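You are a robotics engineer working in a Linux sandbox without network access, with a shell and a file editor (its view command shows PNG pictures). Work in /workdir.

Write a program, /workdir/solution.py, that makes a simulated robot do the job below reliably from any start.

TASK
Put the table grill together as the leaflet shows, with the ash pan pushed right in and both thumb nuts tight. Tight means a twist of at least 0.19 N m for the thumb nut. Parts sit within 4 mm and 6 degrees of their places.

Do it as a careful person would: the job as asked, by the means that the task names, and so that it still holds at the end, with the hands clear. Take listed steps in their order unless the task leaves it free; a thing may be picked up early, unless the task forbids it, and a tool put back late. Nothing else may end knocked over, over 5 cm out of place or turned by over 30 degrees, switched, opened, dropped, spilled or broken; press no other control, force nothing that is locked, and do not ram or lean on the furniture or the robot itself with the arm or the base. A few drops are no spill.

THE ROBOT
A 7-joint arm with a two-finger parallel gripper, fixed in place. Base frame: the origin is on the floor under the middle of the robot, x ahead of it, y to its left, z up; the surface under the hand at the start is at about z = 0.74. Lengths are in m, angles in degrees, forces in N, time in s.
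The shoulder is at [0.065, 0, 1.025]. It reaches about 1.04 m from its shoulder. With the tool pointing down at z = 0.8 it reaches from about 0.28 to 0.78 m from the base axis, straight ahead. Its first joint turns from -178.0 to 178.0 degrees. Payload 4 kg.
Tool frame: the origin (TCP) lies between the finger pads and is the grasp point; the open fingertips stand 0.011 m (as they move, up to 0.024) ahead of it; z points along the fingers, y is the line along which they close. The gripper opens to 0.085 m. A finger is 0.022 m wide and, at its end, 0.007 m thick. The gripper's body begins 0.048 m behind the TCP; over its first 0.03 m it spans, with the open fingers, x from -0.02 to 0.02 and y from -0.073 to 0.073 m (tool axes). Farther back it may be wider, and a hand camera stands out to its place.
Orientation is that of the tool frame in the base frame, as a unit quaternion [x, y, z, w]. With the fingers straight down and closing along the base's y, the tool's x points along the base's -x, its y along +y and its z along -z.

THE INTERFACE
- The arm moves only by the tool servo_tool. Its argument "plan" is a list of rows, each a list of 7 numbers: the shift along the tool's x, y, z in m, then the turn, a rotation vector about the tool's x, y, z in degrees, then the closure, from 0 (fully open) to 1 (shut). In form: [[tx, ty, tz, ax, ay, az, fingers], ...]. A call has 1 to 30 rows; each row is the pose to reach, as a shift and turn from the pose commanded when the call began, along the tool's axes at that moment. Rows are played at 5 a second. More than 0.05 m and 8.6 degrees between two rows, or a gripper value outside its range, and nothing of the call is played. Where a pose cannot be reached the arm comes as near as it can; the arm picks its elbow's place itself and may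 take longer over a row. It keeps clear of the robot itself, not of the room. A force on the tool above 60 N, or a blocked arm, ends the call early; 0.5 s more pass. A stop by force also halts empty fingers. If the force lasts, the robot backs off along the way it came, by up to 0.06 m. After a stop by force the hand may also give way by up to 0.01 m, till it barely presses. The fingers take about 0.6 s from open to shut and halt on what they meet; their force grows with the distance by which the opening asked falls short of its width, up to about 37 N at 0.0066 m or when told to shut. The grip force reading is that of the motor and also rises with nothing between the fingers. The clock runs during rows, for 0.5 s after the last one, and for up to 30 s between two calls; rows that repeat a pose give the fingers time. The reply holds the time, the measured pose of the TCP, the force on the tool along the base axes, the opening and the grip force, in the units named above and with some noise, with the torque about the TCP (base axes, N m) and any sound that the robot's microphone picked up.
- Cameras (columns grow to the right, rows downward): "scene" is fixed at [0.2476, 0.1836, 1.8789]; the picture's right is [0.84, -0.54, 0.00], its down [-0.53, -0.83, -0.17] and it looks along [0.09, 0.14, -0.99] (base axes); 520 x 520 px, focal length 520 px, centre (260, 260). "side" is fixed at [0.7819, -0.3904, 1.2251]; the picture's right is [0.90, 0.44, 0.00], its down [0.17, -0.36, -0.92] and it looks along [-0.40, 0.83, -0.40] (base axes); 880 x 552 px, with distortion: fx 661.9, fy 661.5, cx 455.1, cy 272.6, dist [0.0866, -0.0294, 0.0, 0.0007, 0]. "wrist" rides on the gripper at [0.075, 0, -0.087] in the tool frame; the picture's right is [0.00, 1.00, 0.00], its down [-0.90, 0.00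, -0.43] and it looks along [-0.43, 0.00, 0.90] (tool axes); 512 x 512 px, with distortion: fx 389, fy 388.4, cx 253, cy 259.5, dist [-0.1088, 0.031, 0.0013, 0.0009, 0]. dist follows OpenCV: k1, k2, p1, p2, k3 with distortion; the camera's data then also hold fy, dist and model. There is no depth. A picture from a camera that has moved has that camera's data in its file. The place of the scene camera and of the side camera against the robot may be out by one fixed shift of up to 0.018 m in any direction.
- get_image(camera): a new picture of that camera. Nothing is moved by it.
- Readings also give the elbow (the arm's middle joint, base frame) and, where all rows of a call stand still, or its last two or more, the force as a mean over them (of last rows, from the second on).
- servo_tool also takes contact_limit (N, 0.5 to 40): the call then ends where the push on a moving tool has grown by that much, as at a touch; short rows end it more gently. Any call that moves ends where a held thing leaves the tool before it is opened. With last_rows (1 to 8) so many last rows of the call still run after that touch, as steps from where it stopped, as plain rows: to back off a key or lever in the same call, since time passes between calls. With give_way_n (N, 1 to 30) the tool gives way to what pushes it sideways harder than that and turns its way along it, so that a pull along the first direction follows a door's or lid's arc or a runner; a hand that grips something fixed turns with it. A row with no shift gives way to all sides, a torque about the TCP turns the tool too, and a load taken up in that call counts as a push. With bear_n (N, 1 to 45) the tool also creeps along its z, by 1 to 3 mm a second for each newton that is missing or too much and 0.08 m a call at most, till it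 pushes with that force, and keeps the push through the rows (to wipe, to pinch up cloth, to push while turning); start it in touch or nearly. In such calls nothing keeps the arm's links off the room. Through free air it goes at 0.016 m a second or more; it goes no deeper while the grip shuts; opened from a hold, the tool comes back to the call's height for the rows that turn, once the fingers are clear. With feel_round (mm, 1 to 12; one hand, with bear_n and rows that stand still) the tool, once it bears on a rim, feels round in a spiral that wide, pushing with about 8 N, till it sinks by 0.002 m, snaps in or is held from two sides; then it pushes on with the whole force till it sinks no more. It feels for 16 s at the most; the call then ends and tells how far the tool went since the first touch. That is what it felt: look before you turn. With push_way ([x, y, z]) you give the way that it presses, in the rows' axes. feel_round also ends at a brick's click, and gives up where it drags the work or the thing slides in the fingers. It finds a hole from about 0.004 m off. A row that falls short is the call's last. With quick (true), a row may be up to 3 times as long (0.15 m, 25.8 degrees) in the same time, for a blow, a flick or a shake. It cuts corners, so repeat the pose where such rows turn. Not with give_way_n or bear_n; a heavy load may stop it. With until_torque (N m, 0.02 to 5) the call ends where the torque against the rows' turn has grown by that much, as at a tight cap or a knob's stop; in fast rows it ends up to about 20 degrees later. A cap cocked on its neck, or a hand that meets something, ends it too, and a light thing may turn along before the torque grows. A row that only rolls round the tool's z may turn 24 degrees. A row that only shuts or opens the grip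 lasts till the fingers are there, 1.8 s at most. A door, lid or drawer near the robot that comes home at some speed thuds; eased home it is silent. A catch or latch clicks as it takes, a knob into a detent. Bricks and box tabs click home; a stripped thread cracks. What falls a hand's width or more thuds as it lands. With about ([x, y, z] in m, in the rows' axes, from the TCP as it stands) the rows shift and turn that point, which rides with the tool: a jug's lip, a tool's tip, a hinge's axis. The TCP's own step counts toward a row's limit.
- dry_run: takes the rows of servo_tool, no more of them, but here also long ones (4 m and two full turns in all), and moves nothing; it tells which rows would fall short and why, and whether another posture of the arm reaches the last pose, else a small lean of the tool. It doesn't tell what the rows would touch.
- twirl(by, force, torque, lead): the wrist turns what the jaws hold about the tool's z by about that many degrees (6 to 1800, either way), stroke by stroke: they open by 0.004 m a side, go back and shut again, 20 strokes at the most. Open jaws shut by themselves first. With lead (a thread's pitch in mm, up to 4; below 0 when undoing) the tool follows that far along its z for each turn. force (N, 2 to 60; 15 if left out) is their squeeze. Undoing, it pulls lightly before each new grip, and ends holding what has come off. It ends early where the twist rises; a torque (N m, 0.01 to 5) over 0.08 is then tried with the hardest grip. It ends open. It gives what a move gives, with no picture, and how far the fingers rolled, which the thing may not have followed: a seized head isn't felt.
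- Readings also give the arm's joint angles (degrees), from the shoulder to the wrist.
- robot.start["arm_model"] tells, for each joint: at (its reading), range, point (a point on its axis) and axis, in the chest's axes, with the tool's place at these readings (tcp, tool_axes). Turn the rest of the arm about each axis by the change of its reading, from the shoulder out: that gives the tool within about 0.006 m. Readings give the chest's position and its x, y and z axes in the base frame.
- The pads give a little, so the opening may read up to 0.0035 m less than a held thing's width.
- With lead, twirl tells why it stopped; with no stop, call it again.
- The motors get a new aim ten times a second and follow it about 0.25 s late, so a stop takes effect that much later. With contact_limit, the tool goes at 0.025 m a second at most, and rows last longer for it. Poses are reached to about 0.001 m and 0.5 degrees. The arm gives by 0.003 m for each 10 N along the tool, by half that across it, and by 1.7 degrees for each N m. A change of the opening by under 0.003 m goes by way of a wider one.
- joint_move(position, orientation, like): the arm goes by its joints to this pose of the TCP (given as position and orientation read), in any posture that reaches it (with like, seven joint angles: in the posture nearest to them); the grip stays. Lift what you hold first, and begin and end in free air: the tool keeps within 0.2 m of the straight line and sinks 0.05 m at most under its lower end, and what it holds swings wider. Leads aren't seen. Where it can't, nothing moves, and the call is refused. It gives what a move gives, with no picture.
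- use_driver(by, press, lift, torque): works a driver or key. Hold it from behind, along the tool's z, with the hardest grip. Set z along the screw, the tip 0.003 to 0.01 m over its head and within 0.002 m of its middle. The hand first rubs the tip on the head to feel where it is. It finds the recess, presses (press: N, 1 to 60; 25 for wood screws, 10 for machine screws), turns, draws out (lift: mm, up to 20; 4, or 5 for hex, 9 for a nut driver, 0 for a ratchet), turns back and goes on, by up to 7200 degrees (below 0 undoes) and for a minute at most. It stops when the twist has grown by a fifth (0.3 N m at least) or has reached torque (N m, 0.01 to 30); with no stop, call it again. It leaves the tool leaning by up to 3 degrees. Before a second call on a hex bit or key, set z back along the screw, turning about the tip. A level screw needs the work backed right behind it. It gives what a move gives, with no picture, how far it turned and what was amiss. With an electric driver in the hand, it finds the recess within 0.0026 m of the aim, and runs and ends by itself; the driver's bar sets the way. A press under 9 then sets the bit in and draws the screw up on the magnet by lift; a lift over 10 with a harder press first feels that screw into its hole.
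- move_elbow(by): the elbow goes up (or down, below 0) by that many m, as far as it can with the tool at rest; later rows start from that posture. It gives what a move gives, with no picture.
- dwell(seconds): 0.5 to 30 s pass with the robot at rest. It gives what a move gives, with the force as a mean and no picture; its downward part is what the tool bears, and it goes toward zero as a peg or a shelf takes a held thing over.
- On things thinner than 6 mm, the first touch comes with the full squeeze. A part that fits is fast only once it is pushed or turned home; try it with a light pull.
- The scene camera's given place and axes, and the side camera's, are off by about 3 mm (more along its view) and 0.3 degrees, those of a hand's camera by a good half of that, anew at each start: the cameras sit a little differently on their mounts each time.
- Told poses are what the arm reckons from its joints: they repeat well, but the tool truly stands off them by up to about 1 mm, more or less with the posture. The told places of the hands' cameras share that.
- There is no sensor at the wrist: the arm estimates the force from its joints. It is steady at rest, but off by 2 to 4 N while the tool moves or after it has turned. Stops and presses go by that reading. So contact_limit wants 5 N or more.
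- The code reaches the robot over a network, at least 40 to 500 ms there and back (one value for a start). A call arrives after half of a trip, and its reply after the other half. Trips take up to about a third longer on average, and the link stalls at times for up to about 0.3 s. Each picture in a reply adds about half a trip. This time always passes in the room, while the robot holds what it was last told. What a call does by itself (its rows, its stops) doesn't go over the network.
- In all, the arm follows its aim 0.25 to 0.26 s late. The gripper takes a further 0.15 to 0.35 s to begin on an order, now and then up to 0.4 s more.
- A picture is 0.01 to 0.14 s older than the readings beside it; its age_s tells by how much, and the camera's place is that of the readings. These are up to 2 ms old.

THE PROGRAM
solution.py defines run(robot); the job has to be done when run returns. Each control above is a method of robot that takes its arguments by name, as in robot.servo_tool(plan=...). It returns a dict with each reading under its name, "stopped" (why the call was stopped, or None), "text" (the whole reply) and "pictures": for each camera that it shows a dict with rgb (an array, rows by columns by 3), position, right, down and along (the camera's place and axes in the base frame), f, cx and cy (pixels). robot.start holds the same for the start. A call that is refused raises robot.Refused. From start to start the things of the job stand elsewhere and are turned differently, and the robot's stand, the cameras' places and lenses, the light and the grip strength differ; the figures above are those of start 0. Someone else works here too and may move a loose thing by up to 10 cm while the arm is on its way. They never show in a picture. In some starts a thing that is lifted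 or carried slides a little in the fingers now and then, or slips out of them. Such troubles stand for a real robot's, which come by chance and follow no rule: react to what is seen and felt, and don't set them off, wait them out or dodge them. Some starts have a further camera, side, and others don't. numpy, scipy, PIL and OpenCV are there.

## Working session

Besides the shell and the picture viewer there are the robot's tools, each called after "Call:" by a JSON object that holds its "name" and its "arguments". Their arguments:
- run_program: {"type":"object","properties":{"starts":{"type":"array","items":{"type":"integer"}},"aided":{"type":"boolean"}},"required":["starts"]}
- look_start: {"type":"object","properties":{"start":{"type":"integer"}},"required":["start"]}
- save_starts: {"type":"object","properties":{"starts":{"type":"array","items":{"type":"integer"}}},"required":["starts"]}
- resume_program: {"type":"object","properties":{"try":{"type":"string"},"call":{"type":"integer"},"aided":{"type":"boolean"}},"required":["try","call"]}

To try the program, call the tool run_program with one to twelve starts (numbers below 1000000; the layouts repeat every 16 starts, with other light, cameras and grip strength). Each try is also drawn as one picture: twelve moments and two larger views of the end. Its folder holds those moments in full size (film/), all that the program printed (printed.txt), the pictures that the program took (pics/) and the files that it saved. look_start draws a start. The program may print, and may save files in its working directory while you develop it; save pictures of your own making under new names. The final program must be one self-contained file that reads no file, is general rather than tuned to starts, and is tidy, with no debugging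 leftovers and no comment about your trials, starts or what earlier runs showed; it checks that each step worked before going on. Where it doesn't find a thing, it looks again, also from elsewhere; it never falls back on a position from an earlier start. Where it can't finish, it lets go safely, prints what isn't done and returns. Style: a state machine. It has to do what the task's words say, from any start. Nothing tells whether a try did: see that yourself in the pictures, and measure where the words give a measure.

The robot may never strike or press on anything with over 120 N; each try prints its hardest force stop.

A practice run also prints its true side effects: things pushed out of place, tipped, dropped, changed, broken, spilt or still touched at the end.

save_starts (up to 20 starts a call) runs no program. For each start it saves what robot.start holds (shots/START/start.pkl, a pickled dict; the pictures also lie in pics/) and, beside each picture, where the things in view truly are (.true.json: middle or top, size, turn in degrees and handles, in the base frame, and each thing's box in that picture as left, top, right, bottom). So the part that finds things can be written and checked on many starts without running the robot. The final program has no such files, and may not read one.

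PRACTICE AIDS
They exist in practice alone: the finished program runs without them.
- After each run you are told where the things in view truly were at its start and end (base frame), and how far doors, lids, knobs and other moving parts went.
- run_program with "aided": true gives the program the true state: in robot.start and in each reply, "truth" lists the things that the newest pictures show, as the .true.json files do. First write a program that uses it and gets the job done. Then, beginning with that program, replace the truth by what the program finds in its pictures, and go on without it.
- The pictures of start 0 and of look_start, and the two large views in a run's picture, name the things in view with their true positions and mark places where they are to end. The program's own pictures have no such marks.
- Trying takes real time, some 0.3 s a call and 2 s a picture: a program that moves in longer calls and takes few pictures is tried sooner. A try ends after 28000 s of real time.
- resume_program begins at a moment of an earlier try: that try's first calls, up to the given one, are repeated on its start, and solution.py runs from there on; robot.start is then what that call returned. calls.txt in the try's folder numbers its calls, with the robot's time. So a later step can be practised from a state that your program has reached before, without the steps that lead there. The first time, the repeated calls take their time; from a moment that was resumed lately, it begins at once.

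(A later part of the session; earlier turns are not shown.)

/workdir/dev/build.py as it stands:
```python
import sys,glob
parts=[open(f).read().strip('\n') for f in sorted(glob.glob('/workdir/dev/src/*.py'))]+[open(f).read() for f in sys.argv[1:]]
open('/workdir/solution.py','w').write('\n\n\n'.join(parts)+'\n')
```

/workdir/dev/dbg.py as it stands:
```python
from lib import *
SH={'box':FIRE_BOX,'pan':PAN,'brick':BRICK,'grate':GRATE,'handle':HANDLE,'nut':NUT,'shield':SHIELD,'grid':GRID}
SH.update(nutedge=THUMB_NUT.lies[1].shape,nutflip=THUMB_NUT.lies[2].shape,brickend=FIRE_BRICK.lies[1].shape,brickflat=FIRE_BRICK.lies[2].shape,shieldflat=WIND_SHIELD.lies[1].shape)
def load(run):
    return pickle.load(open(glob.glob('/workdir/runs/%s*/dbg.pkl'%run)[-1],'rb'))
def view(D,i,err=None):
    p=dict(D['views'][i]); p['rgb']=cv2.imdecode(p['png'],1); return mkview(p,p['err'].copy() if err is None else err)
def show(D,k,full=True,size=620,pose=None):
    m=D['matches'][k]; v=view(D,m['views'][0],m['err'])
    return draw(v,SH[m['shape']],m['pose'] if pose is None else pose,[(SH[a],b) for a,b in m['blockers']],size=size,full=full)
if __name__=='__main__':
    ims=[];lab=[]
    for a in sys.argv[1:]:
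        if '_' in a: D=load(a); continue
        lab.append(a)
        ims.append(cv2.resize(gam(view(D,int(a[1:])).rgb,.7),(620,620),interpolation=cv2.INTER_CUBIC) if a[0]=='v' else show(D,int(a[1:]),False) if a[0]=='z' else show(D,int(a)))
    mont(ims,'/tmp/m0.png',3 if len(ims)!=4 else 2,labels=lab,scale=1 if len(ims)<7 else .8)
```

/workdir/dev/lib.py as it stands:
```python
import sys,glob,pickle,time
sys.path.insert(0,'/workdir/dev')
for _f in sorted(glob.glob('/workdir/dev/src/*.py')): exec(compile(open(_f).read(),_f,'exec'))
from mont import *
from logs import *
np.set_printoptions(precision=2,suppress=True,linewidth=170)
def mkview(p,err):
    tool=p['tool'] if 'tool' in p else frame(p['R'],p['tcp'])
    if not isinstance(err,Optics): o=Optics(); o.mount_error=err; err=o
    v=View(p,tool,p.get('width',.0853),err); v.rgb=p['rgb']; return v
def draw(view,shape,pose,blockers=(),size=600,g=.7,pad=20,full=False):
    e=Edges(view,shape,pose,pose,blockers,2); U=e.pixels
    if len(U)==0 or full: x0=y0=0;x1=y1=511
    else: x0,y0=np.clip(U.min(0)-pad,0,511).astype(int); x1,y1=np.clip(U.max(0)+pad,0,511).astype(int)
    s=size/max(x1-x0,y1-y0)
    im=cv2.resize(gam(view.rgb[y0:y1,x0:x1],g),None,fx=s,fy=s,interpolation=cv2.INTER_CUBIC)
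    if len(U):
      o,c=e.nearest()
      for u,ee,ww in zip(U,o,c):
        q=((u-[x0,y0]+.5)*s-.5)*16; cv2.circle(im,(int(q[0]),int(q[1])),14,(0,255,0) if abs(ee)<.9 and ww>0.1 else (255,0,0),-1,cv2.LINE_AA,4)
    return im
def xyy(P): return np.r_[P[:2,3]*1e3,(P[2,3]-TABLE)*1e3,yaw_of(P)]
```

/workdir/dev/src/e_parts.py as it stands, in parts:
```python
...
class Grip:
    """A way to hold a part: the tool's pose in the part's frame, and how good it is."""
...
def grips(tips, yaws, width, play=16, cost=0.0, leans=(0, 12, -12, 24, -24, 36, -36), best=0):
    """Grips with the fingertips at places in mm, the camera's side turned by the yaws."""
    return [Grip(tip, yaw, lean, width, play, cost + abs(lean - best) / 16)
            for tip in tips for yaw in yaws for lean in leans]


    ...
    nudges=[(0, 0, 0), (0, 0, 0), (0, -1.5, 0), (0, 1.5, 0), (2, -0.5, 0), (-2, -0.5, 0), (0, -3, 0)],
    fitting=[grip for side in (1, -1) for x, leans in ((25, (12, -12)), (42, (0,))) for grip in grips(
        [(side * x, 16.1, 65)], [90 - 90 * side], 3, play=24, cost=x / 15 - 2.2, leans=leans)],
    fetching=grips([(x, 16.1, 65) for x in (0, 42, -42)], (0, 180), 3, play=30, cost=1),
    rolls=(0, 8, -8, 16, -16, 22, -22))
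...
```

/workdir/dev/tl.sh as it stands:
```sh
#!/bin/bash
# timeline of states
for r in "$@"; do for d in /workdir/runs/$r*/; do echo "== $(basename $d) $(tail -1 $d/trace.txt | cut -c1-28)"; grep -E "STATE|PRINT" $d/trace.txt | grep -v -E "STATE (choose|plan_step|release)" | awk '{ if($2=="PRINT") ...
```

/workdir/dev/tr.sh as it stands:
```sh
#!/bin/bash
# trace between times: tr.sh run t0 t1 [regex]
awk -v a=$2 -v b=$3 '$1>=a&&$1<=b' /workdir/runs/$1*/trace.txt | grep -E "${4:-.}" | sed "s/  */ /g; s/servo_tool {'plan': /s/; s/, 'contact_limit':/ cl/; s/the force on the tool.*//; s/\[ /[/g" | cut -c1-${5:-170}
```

```bash
cd /workdir/dev; ./tl.sh 018 | cut -c1-700; grep -c "nutflip\|nutedge" /workdir/runs/018*/trace.txt
```

```text
== 018_start48  835.4 END real 981 cpu 118
[None] 0:survey 18:calibrate 47:take_stock 47:arrange [brick] 47:fetch 
  !!95.1  DROP fire brick 0

  !!99.3  line_up: dropped
99:recover 102:seek 108:plan_righting 108:fetch 125:set_aside 140:plan_righting 140:fetch 159:set_aside 174:fetch 192:line_up 203:lower_in 211:inspect [shield] 213:fetch 
  !!232.2  DROP wind shield 0.07

  !!236.8  line_up: dropped
236:recover 239:seek 243:plan_righting 243:fetch 270:set_aside 290:fetch 308:line_up 321:lower_in 323:back_out 324:line_up 328:lower_in 333:back_out 335:line_up 337:lower_in 342:back_out 344:line_up 347:lower_in 351:back_out 352:line_up 355:lower_in 360:back_out 362:line_up 365:lower_in 370:back_out 372:line_up 375:lower_in 377:back_out 378:set_aside 396:fetch 410:line_up 420:lower_in 429:inspect [nut] 430:fetch 
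  !!447.7  DROP thumb nut 0.07

  !!452.3  line_up: dropped
452:recover 455:seek 460:fetch 
  !!476.9  fetch: the fingers did not close on the part
476:recover 479:seek 486:fetch 
  !!503.6  DROP thumb nut 0.02

  !!508.0  line_up: dropped
508:recover 511:seek 516:fetch 524:plan_righting 524:fetch 532:seek 539:plan_righting 539:fetch 547:plan_righting 547:fetch 567:set_aside 585:fetch 
  !!603.8  DROP thumb nut 0.07

  !!608.3  line_up: dropped
608:recover 611:seek 618:fetch 
  !!636.6  DROP thumb nut 0.07

  !!641.2  line_up: dropped
641:recover 644:seek 651:fetch 
  !!668.1  DROP thumb nut 0.07

  !!672.9  line_up: dropped
672:recover 676:seek 681:fetch 
  !!697.0  DROP thumb nut 0.02

  !!701.1  line_up: dropped
701:recover 704:seek 709:fetch 
  !!726.0  DROP thumb nut 0.02

  !!730.2  line_up: dropped
730:recover 733:seek 738:fetch 
  !!754.8  DROP thumb nut 0.07

  !!759.6  line_up: dropped
759:recover 762:seek 768:fetch 
  !!787.8  DROP thumb nut 0.07

  !!792.9  line_up: dropped
792:recover 796:seek 801:fetch 820:set_aside 833:finish 
  !!835.4  The grill is put together.

== 018_start51  853.2 END real 1004 cpu 133
[None] 0:survey 22:calibrate 52:take_stock 52:arrange 52:slide_box [box] 111:arrange [brick] 111:fetch 
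  !!129.3  DROP fire brick 0.02

  !!133.6  line_up: dropped
133:recover 136:seek 144:plan_righting [pan] 144:fetch 169:set_aside 183:plan_righting [brick] 183:fetch 204:set_aside 218:plan_righting 218:fetch 237:set_aside 253:fetch 274:line_up 283:lower_in 291:inspect [shield] 293:fetch 
  !!314.4  DROP wind shield 0.02

  !!318.6  line_up: dropped
318:recover 322:seek 329:plan_righting 329:fetch 353:set_aside 376:fetch 393:line_up 401:lower_in 409:inspect [nut] 411:fetch 
  !!427.2  DROP thumb nut 0.02

  !!431.4  line_up: dropped
431:recover 434:seek 440:plan_righting 440:fetch 457:set_aside 471:plan_righting 471:fetch 491:set_aside 511:fetch 
  !!530.7  DROP thumb nut 0.04

  !!535.0  line_up: dropped
535:recover 538:seek 543:fetch 
  !!560.4  DROP thumb nut 0.07

  !!564.9  line_up: dropped
564:recover 568:seek 573:fetch 
  !!590.2  DROP thumb nut 0.04

  !!594.8  line_up: dropped
594:recover 597:seek 603:fetch 
  !!620.3  DROP thumb nut 0.02

  !!624.7  line_up: dropped
624:recover 627:seek 633:plan_righting 633:fetch 653:set_aside 666:plan_righting 666:fetch 689:set_aside 707:fetch 
  !!722.1  DROP thumb nut 0.07

  !!726.9  line_up: dropped
726:recover 730:seek 735:fetch 
  !!752.7  DROP thumb nut 0.07

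  !!757.3  line_up: dropped
757:recover 760:seek 766:fetch 
  !!781.5  DROP thumb nut 0.07

  !!786.2  line_up: dropped
786:recover 789:seek 795:fetch 
  !!811.6  DROP thumb nut 0.04

  !!816.0  line_up: dropped
816:recover 819:seek 824:fetch 841:set_aside 851:finish 
  !!853.2  The grill is put together.

== 018_start53  604.5 END real 723 cpu 171
[None] 0:survey 19:calibrate 50:take_stock 50:arrange [brick] 50:fetch 
  !!100.1  DROP fire brick 0.07

  !!105.4  line_up: dropped
105:recover 109:seek 113:fetch 132:line_up 139:lower_in 148:inspect [shield] 149:fetch 
  !!170.3  DROP wind shield 0.07

  !!175.6  line_up: dropped
175:recover 179:seek 
  !!225.3  seek: the wind shield is not in sight
225:recover 234:seek 
  !!283.9  seek: the wind shield is not in sight
283:recover 292:seek 
  !!340.2  seek: the wind shield is not in sight
340:recover 349:seek 356:plan_righting 356:fetch 373:seek 385:plan_righting 385:fetch 402:seek 414:fetch 422:seek 
  !!472.9  seek: the wind shield is not in sight
472:recover 483:seek 
  !!532.9  seek: the wind shield is not in sight
532:recover 543:seek 
  !!591.9  seek: the wind shield is not in sight
591:give_up 
  !!591.9  Not done: wind shield, thumb nut

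== 018_start58  960.0 END real 1083 cpu 137
[None] 0:survey 26:calibrate 55:take_stock 55:arrange [handle] 55:fetch 107:set_aside 131:arrange 131:slide_box [box] 171:arrange [brick] 171:fetch 
  !!190.2  DROP fire brick 0

  !!194.9  line_up: dropped
194:recover 198:seek 202:fetch 220:line_up 230:lower_in 239:inspect [shield] 241:fetch 262:set_aside 278:fetch 
  !!297.9  DROP wind shield 0

  !!302.2  line_up: dropped
302:recover 305:seek 315:fetch 337:line_up 349:lower_in 353:back_out 355:line_up 359:lower_in 367:inspect [nut] 369:fetch 
  !!388.2  DROP thumb nut 0.07

  !!393.1  line_up: dropped
393:recover 396:seek 402:fetch 
  !!416.8  fetch: the fingers did not close on the part
416:recover 420:seek 426:fetch 
  !!442.6  DROP thumb nut 0.07

  !!447.5  line_up: dropped
447:recover 450:seek 455:fetch 
  !!472.3  DROP thumb nut 0.07

  !!477.4  line_up: dropped
477:recover 480:seek 486:plan_righting 486:fetch 506:set_aside 521:plan_righting 521:fetch 538:set_aside 556:fetch 
  !!577.6  DROP thumb nut 0.07

  !!582.9  line_up: dropped
582:recover 586:seek 593:fetch 
  !!611.9  DROP thumb nut 0.07

  !!617.1  line_up: dropped
617:recover 620:seek 626:fetch 
  !!646.4  DROP thumb nut 0.04

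  !!651.1  line_up: dropped
651:recover 654:seek 662:fetch 
  !!684.7  DROP thumb nut 0.07

  !!689.7  line_up: dropped
689:recover 693:seek 701:plan_righting 701:fetch 724:set_aside 737:plan_righting 737:fetch 746:seek 756:plan_righting 756:fetch 780:set_aside 796:fetch 
  !!814.7  DROP thumb nut 0.04

  !!819.7  line_up: dropped
819:recover 823:seek 831:fetch 
  !!848.0  fetch: the arm was stopped: stopped in row 6: the held thing left the tool; the commanded pose is now the measured one
848:recover 851:seek 857:plan_righting 857:fetch 879:set_aside 895:fetch 
  !!910.6  DROP thumb nut 0.07

  !!915.8  line_up: dropped
915:recover 919:seek 924:fetch 944:set_aside 958:finish 
  !!960.0  The grill is put together.

/workdir/runs/018_start48/trace.txt:84
/workdir/runs/018_start51/trace.txt:95
/workdir/runs/018_start53/trace.txt:0
/workdir/runs/018_start58/trace.txt:101
```

View /workdir/runs/018_start53/film.png

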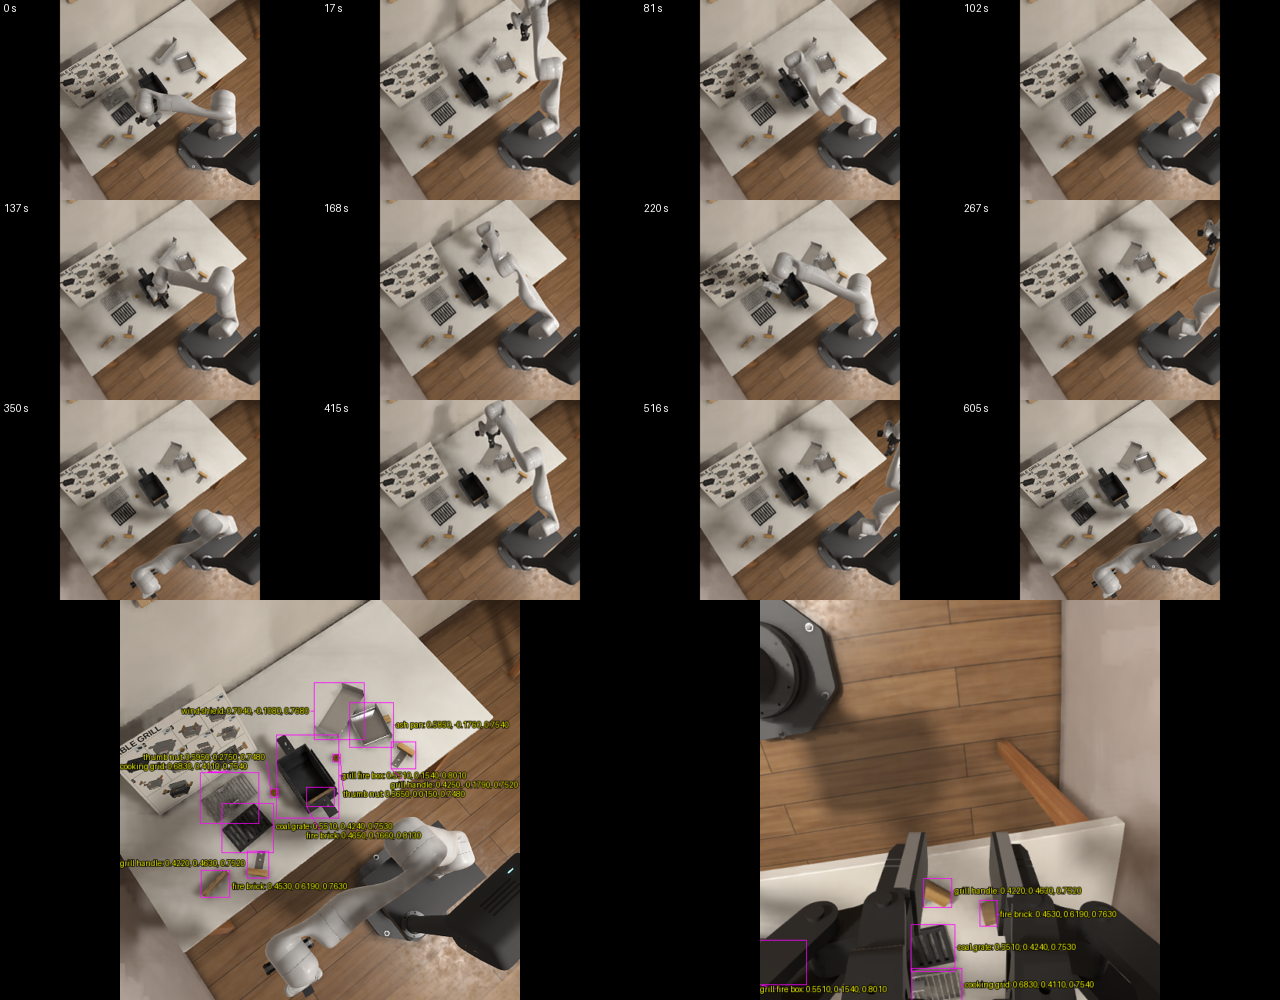

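```bash
cd /workdir/dev; ./tr.sh 018_start48 288 430 "STATE (fetch|line_up|lower_in|set_aside)|view|match|cl" 215 | grep -v "shieldflat" | head -90
```

```text
 290.9 STATE fetch wind shield place 0 grip (-45, 3)
 296.3 view 33 TRUE wind shield [0.719, 0.401, 0.787] 0.0 0 [0.74, 0.835] mine [718.9 400.8 787.5]
 296.3 match 139 shield v [33] q0.65 n282 merit 1.02 d [0.15 1.46 0. 0. 0. 0.34] at [719.05 402.26 740. 0.34]
 296.3 match 140 shield v [33] q0.45 n316 merit 0.68 d [1.27 -1.71 0. -0. -0. -2.4 ] at [709.55 434.45 740. -179.63]
 308.5 view 34 TRUE wind shield [0.721, 0.409, 0.796] 3.0 11 [0.746, 0.846] mine [720.3 406.8 820.6]
 308.5 match 142 shield v [34] q0.21 n119 d [0.08 0.17 -0.01 0. -0.01 0.02] at [719.82 419.72 774.96 3.62]
 308.5 match 143 shield v [34] q0.31 n118 d [0.93 0.22 -0.15 -0. -5.36 0.03] at [713.82 418.52 777.62 5.09]
 308.5 match 144 shield v [34] q0.22 n121 d [-0.1 0.2 -0.08 0. -1.34 0.03] at [717.82 420.1 773.1 3.97]
 308.5 match 145 shield v [34] q0.23 n123 d [-0.45 0.19 -0.02 0. -2.24 0.02] at [716.16 420.62 770.96 4.23]
 308.5 match 146 shield v [34] q0.23 n125 d [-0.59 0.14 0.06 0. -0.63 0.03] at [718.16 421.71 767.8 3.77]
 308.5 match 147 shield v [34] q0.23 n127 d [-0.15 0.16 -0.07 -0. -0.68 0.01] at [718.43 422.32 765.62 3.81]
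 308.5 match 148 shield v [34] q0.37 n119 d [1.61 0.16 -0.32 0.01 -0.03 -0.05] at [693.22 413.41 790.72 10.68]
 308.5 match 149 shield v [34] q0.37 n119 d [-3.2 0.12 1.6 0. -1.23 0.02] at [700.62 417.16 779.72 7.32]
 308.5 match 150 shield v [34] q0.32 n119 d [-4.71 0.19 -1.05 0. -1.57 0.12] at [712.89 419.14 775.58 3.95]
 308.5 match 151 shield v [34] q0.38 n118 d [-2.06 0.24 1.18 0.01 0.52 0. ] at [734.6 421.95 770.32 0.11]
 308.5 match 152 shield v [34] q0.28 n171 d [-12.04 0.27 1.05 0.02 -2.76 -0.15] at [736.71 422.61 768.35 -2.37]
 308.5 STATE line_up wind shield place 0 grip (12, 3)
 314.5 view 35 TRUE wind shield [0.474, 0.504, 0.893] -56.0 2 [0.845, 0.941] mine [474.9 506.6 916.1]
 314.5 match 153 shield v [35] q0.56 n107 d [-0.71 0.42 0.03 0.02 -0.1 0.05] at [474.8 507.57 868.62 -56.62]
 314.5 match 154 shield v [35] q0.51 n92 d [-1.28 0.42 0.25 0.02 0.84 0.05] at [475.19 507. 867.99 -56.63]
 314.5 match 155 shield v [35] q0.44 n84 d [-0.79 0.38 0.06 0.01 1.09 0.05] at [475.71 506.32 865.58 -56.63]
 314.5 match 156 shield v [35] q0.61 n108 d [0.03 0.3 -0.09 0.01 -1.32 0.03] at [474.39 508.46 864.3 -56.58]
 314.5 match 157 shield v [35] q0.47 n80 d [-1.01 0.26 0.12 0.01 0.79 0.04] at [475.54 506.88 860.64 -56.62]
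 314.5 match 158 shield v [35] q0.54 n81 d [-1.07 0.22 0.11 0. 0.79 0.04] at [475.59 506.94 858.16 -56.62]
 314.5 match 159 box v [35] q0.62 n480 d [0.33 0.09 0.07 0. 0. 0.02] at [435.29 479.82 740.07 -56.84]
 318.3 view 36 TRUE wind shield [0.474, 0.504, 0.893] -57.0 2 [0.845, 0.941] mine [474. 505.6 904.3]
 318.3 match 160 shield v [36] q0.60 n126 d [-0.68 0.02 0. 0. -0.26 0.04] at [473.33 506.65 856.95 -56.71]
 318.3 match 161 shield v [36] q0.66 n163 d [-0.73 -0.87 -0.25 0.06 -0.28 0. ] at [474.1 507.22 857.18 -56.67]
 318.3 match 162 box v [36] q0.55 n510 d [-0.13 0.03 0.26 0. 0. 0.05] at [435.24 479.95 740.26 -56.79]
 321.6 STATE lower_in wind shield place 0 grip (12, 3)
 324.7 STATE line_up wind shield place 0 grip (12, 3)
 324.7 view 37 TRUE wind shield [0.475, 0.505, 0.904] -57.0 1 [0.854, 0.954] mine [475.5 505.9 907.1]
 324.7 match 163 shield v [37] q0.75 n118 d [-0.89 -0.29 0.02 -0.01 -0.65 0. ] at [474.2 507.17 859.89 -56.77]
 324.7 match 164 shield v [37] q0.76 n120 d [1.44 -0.27 0.44 0. 0.73 -0.03] at [476.46 503.68 858.82 -56.75]
 324.7 match 165 box v [37] q0.76 n453 d [0.07 -0.01 0.05 -0. 0. -0.06] at [435.27 479.89 740.05 -56.85]
 328.2 STATE lower_in wind shield place 0 grip (12, 3)
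 335.2 STATE line_up wind shield place 0 grip (12, 3)
 335.2 view 38 TRUE wind shield [0.475, 0.503, 0.899] -57.0 1 [0.85, 0.947] mine [474.4 505.3 902.3]
 335.2 match 166 shield v [38] q0.71 n94 d [-0.52 -0.03 -0.01 -0. -0.21 0.03] at [473.85 506.35 854.91 -57.21]
 335.2 match 167 shield v [38] q0.61 n74 d [-0.7 0. -0.38 0. 0.76 0.02] at [474.41 505.41 854.8 -57.21]
 335.2 match 168 box v [38] q0.76 n522 d [-0.07 0.04 0.04 -0. 0. 0.01] at [435.27 479.97 740.04 -56.84]
 337.5 STATE lower_in wind shield place 0 grip (12, 3)
 344.6 STATE line_up wind shield place 0 grip (12, 3)
 344.6 view 39 TRUE wind shield [0.474, 0.503, 0.902] -57.0 0 [0.854, 0.949] mine [473.2 504.8 904.9]
 344.6 match 169 shield v [39] q0.76 n95 d [-0.74 -0.04 -0.01 -0. -0.36 0.04] at [472.44 505.94 857.57 -56.74]
 344.6 match 170 shield v [39] q0.72 n67 d [-0.69 -0.02 0.08 -0. 0.1 0.03] at [472.79 505.38 857.25 -56.73]
 344.6 match 171 box v [39] q0.74 n391 d [0.12 0.11 -0.01 -0. 0. -0.01] at [435.42 479.94 739.99 -56.84]
 347.9 STATE lower_in wind shield place 0 grip (12, 3)
 352.5 STATE line_up wind shield place 0 grip (12, 3)
 352.5 view 40 TRUE wind shield [0.477, 0.503, 0.901] -57.0 0 [0.853, 0.949] mine [475.7 506.3 904.7]
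 352.5 match 172 shield v [40] q0.67 n96 d [-0.91 -0.02 -0.02 -0. -0.65 0.02] at [474.67 507.62 857.54 -56.77]
 352.5 match 173 shield v [40] q0.70 n157 d [-0.98 -0.41 -0.58 0.02 -0.66 -0.08] at [474.94 507.87 858.1 -56.67]
 352.5 match 174 box v [40] q0.66 n434 d [-0.01 0.07 0.61 -0. 0. -0.08] at [435.48 479.98 740.61 -56.92]
 355.7 STATE lower_in wind shield place 0 grip (12, 3)
 362.9 STATE line_up wind shield place 0 grip (12, 3)
 362.9 view 41 TRUE wind shield [0.477, 0.499, 0.902] -57.0 2 [0.852, 0.953] mine [476.2 502.7 905.1]
 362.9 match 175 shield v [41] q0.52 n122 d [0.63 0.06 0.05 0.02 0.47 -0.02] at [476.4 501.2 857.29 -57. ]
 362.9 match 176 shield v [41] q0.74 n118 d [-2.8 0.04 0.38 0. -1.87 0.01] at [472.89 506.63 858.1 -57.04]
 362.9 match 177 box v [41] q0.67 n417 d [-0.12 -0.19 0.42 -0. 0. 0.13] at [435.25 479.98 740.42 -56.79]
 365.4 STATE lower_in wind shield place 0 grip (12, 3)
 372.3 STATE line_up wind shield place 0 grip (12, 3)
 372.3 view 42 TRUE wind shield [0.477, 0.5, 0.901] -57.0 1 [0.851, 0.95] mine [473.9 506.2 903.1]
 372.3 match 178 shield v [42] q0.78 n103 d [-0.68 -0.4 -0.04 -0.01 -0.32 -0.01] at [473.69 507.47 855.75 -56.66]
 372.3 match 179 shield v [42] q0.77 n104 d [-0.78 -0.4 -0.05 -0.01 -0.28 -0.03] at [473.65 507.49 855.73 -56.64]
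 372.3 match 180 box v [42] q0.71 n456 d [0.08 -0.02 0.35 -0. 0. -0.07] at [435.28 479.9 740.35 -56.86]
 375.6 STATE lower_in wind shield place 0 grip (12, 3)
 378.9 STATE set_aside wind shield place 0 grip (12, 3)
 390.2 view 43 TRUE wind shield [0.225, 0.479, 0.813] 40.0 1 [0.765, 0.861] mine [218.4 474.4 816.2]
 390.2 match 181 shield v [43] q0.34 n152 d [0.31 -0.7 0.01 -0.01 -0. -0.02] at [218.51 474.53 768.72 39.99]
 390.2 match 182 shield v [43] q0.42 n153 d [4.62 -0.73 -0.79 -0.02 -2.83 -0.05] at [218.94 474.93 771.56 40. ]
 390.2 match 183 shield v [43] q0.20 n103 d [0.32 -0.37 0.04 -0.01 0.22 -0.02] at [218.98 474.47 766.07 39.99]
 390.2 match 184 shield v [43] q0.24 n89 d [0.34 -0.36 0.01 -0.01 0.14 -0.02] at [218.93 474.4 763.65 39.99]
 390.2 match 185 shield v [43] q0.25 n106 d [0.36 -0.45 0.03 -0.01 0.16 -0.02] at [218.93 474.49 761.12 39.99]
 390.2 match 186 shield v [43] q0.33 n97 d [0.33 -0.55 0.05 -0.01 0.06 -0.01] at [218.73 474.44 758.65 39.98]
 390.2 match 187 shield v [43] q0.38 n100 d [7.88 -0.39 -3.24 0.01 2.71 -0.17] at [205.17 462.92 789.84 39.98]
 390.2 match 188 shield v [43] q0.45 n87 d [6.58 -0.22 -5.17 -0. 2.4 -0.08] at [214.08 470.24 780.97 39.98]
 390.2 match 189 shield v [43] q0.64 n98 d [9.35 -0.18 -0.69 -0.01 4.93 0.04] at [230.75 484.17 767.4 39.96]
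 390.2 match 190 shield v [43] q0.47 n138 d [6.74 -0.04 -5.24 0. -3.45 0.07] at [232.4 485.42 770.22 39.96]
 390.2 match 191 shield v [43] q0.25 n166 d [4.01 0.09 1.42 0. 2.19 -0.16] at [250.11 499.98 760.44 40.33]
 396.2 STATE fetch wind shield place 0 grip (12, 3)
 398.6 view 44 TRUE wind shield [0.219, 0.475, 0.787] 40.0 0 [0.74, 0.835] mine [218.9 475.8 787.5]
 398.6 match 192 shield v [44] q0.74 n241 merit 1.04 d [-0.61 0.14 0. -0. 0. 1.15] at [218.34 475.52 740. 39.92]
 398.6 match 193 shield v [44] q0.52 n135 merit 0.74 d [0.15 0.24 -0. -0. 0. -1.71] at [234.95 531.52 740. -140.18]
 410.9 view 45 TRUE wind shield [0.219, 0.475, 0.824] 40.0 0 [0.776, 0.871] mine [218.4 475.5 823.3]
 410.9 match 195 shield v [45] q0.64 n170 d [0.34 -0.32 0.08 -0.02 -0.44 0.04] at [218.45 475.65 775.91 39.7 ]
 410.9 match 196 shield v [45] q0.68 n170 d [0.41 -0.32 0.56 -0.03 -0.42 0.04] at [218.45 475.65 775.42 39.7 ]
 410.9 STATE line_up wind shield place 0 grip (-12, 3)
 417.5 view 46 TRUE wind shield [0.475, 0.505, 0.905] -57.0 0 [0.857, 0.953] mine [475.2 505.6 904. ]
 417.5 match 197 shield v [46] q0.76 n213 d [-0.92 -0.41 -0.07 -0.03 0.19 0.01] at [474.64 506.01 856.64 -56.81]
 417.5 match 198 shield v [46] q0.58 n156 d [0.89 -0.16 -0.41 -0.02 -0.71 0.07] at [474.8 505.34 857.03 -56.87]
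```

```bash
cd /workdir/dev; python3 dbg.py 018_start48 151 161 169 197 189 196; cat t15.py | head -40
```

```text
from dbg import *
H=pickle.load(open('/tmp/held.pkl','rb')); R=pickle.load(open('/tmp/heldR.pkl','rb')); RR={(r[0],r[1]):r for r in R}; out=[]
for hh in H:
    if hh[0]['shape']!='shield': continue
    N=inv(hh[0]['view']['tool'])@hh[0]['guess']; lean=round(np.degrees(np.arcsin(N[0,2])))
    out.append((lean,'x%3.0f '%(moved(inv(N),[0,0,.024])[0]*1e3)+hh[0]['run'][1:3]+hh[0]['run'][-2:]+' '+' '.join('q%.2f(%d,%d,t%d)'%(r[3],*r[4][[0,2]].round(),r[6]) for h in hh if (r:=RR.get((h['run'],h['vid']))))))
for l,s in sorted(out): print(l,s)
```

View /tmp/m0.png

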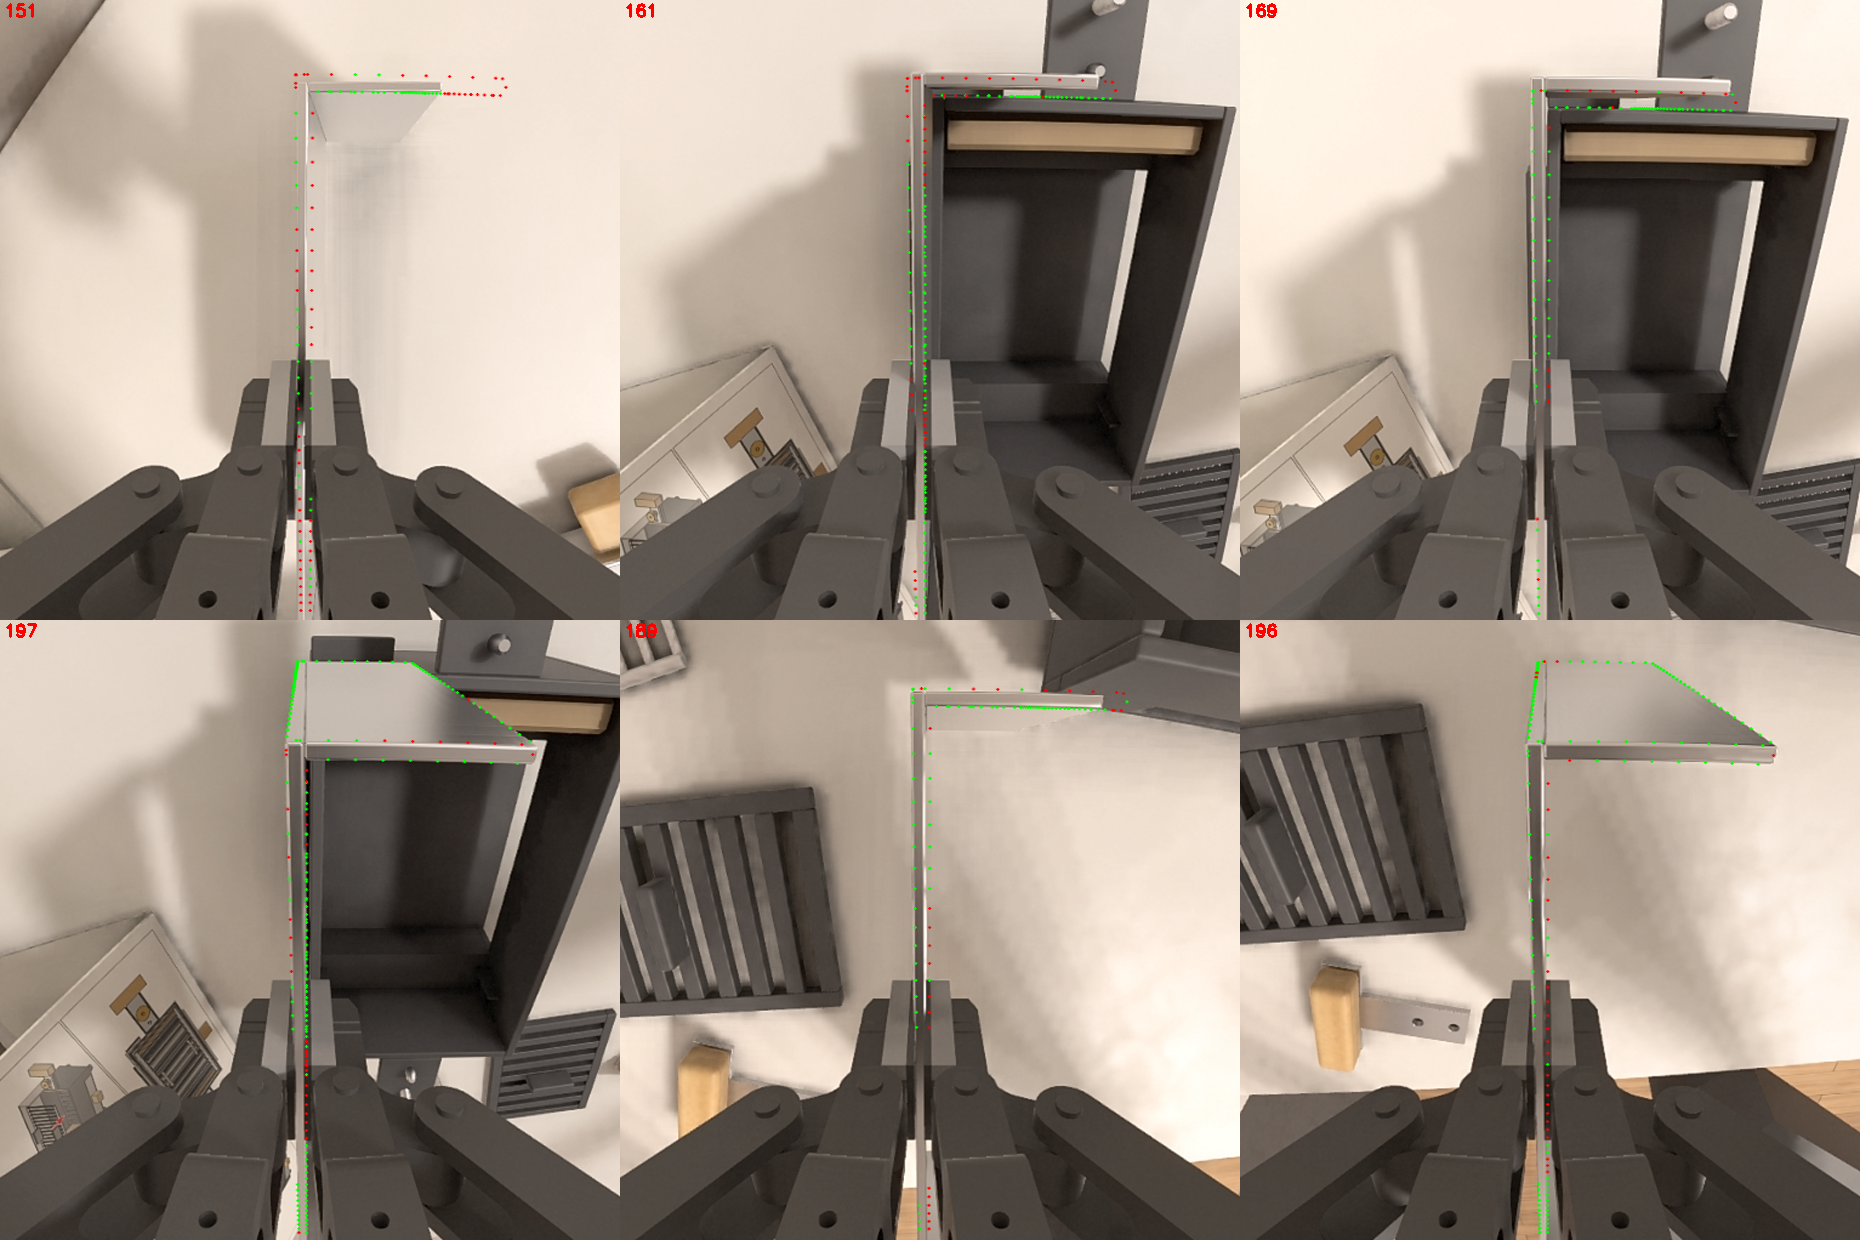

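```bash
cd /workdir/dev; python3 - <<'EOF'
def sub(f,a,b):
    s=open(f).read(); assert s.count(a)==1,(f,a,s.count(a)); open(f,'w').write(s.replace(a,b))
f='src/e_parts.py'
sub(f,'''    fitting=[grip for side in (1, -1) for x, leans in ((25, (12, -12)), (42, (0,))) for grip in grips(
        [(side * x, 16.1, 65)], [90 - 90 * side], 3, play=24, cost=x / 15 - 2.2, leans=leans)],
''','''    fitting=[Grip((side * x, 16.1, 65), 90 - 90 * side, lean, 3, 24, cost)
             for side in (1, -1) for x, lean, cost in ((25, -12, 0.0), (42, 0, 0.4), (25, 12, 2.0))],
''')
EOF
python3 build.py x_debug.py; cd ..; python3 -c "import solution"; cp -r dev/src dev/src_019
```

```text
(no output)
```

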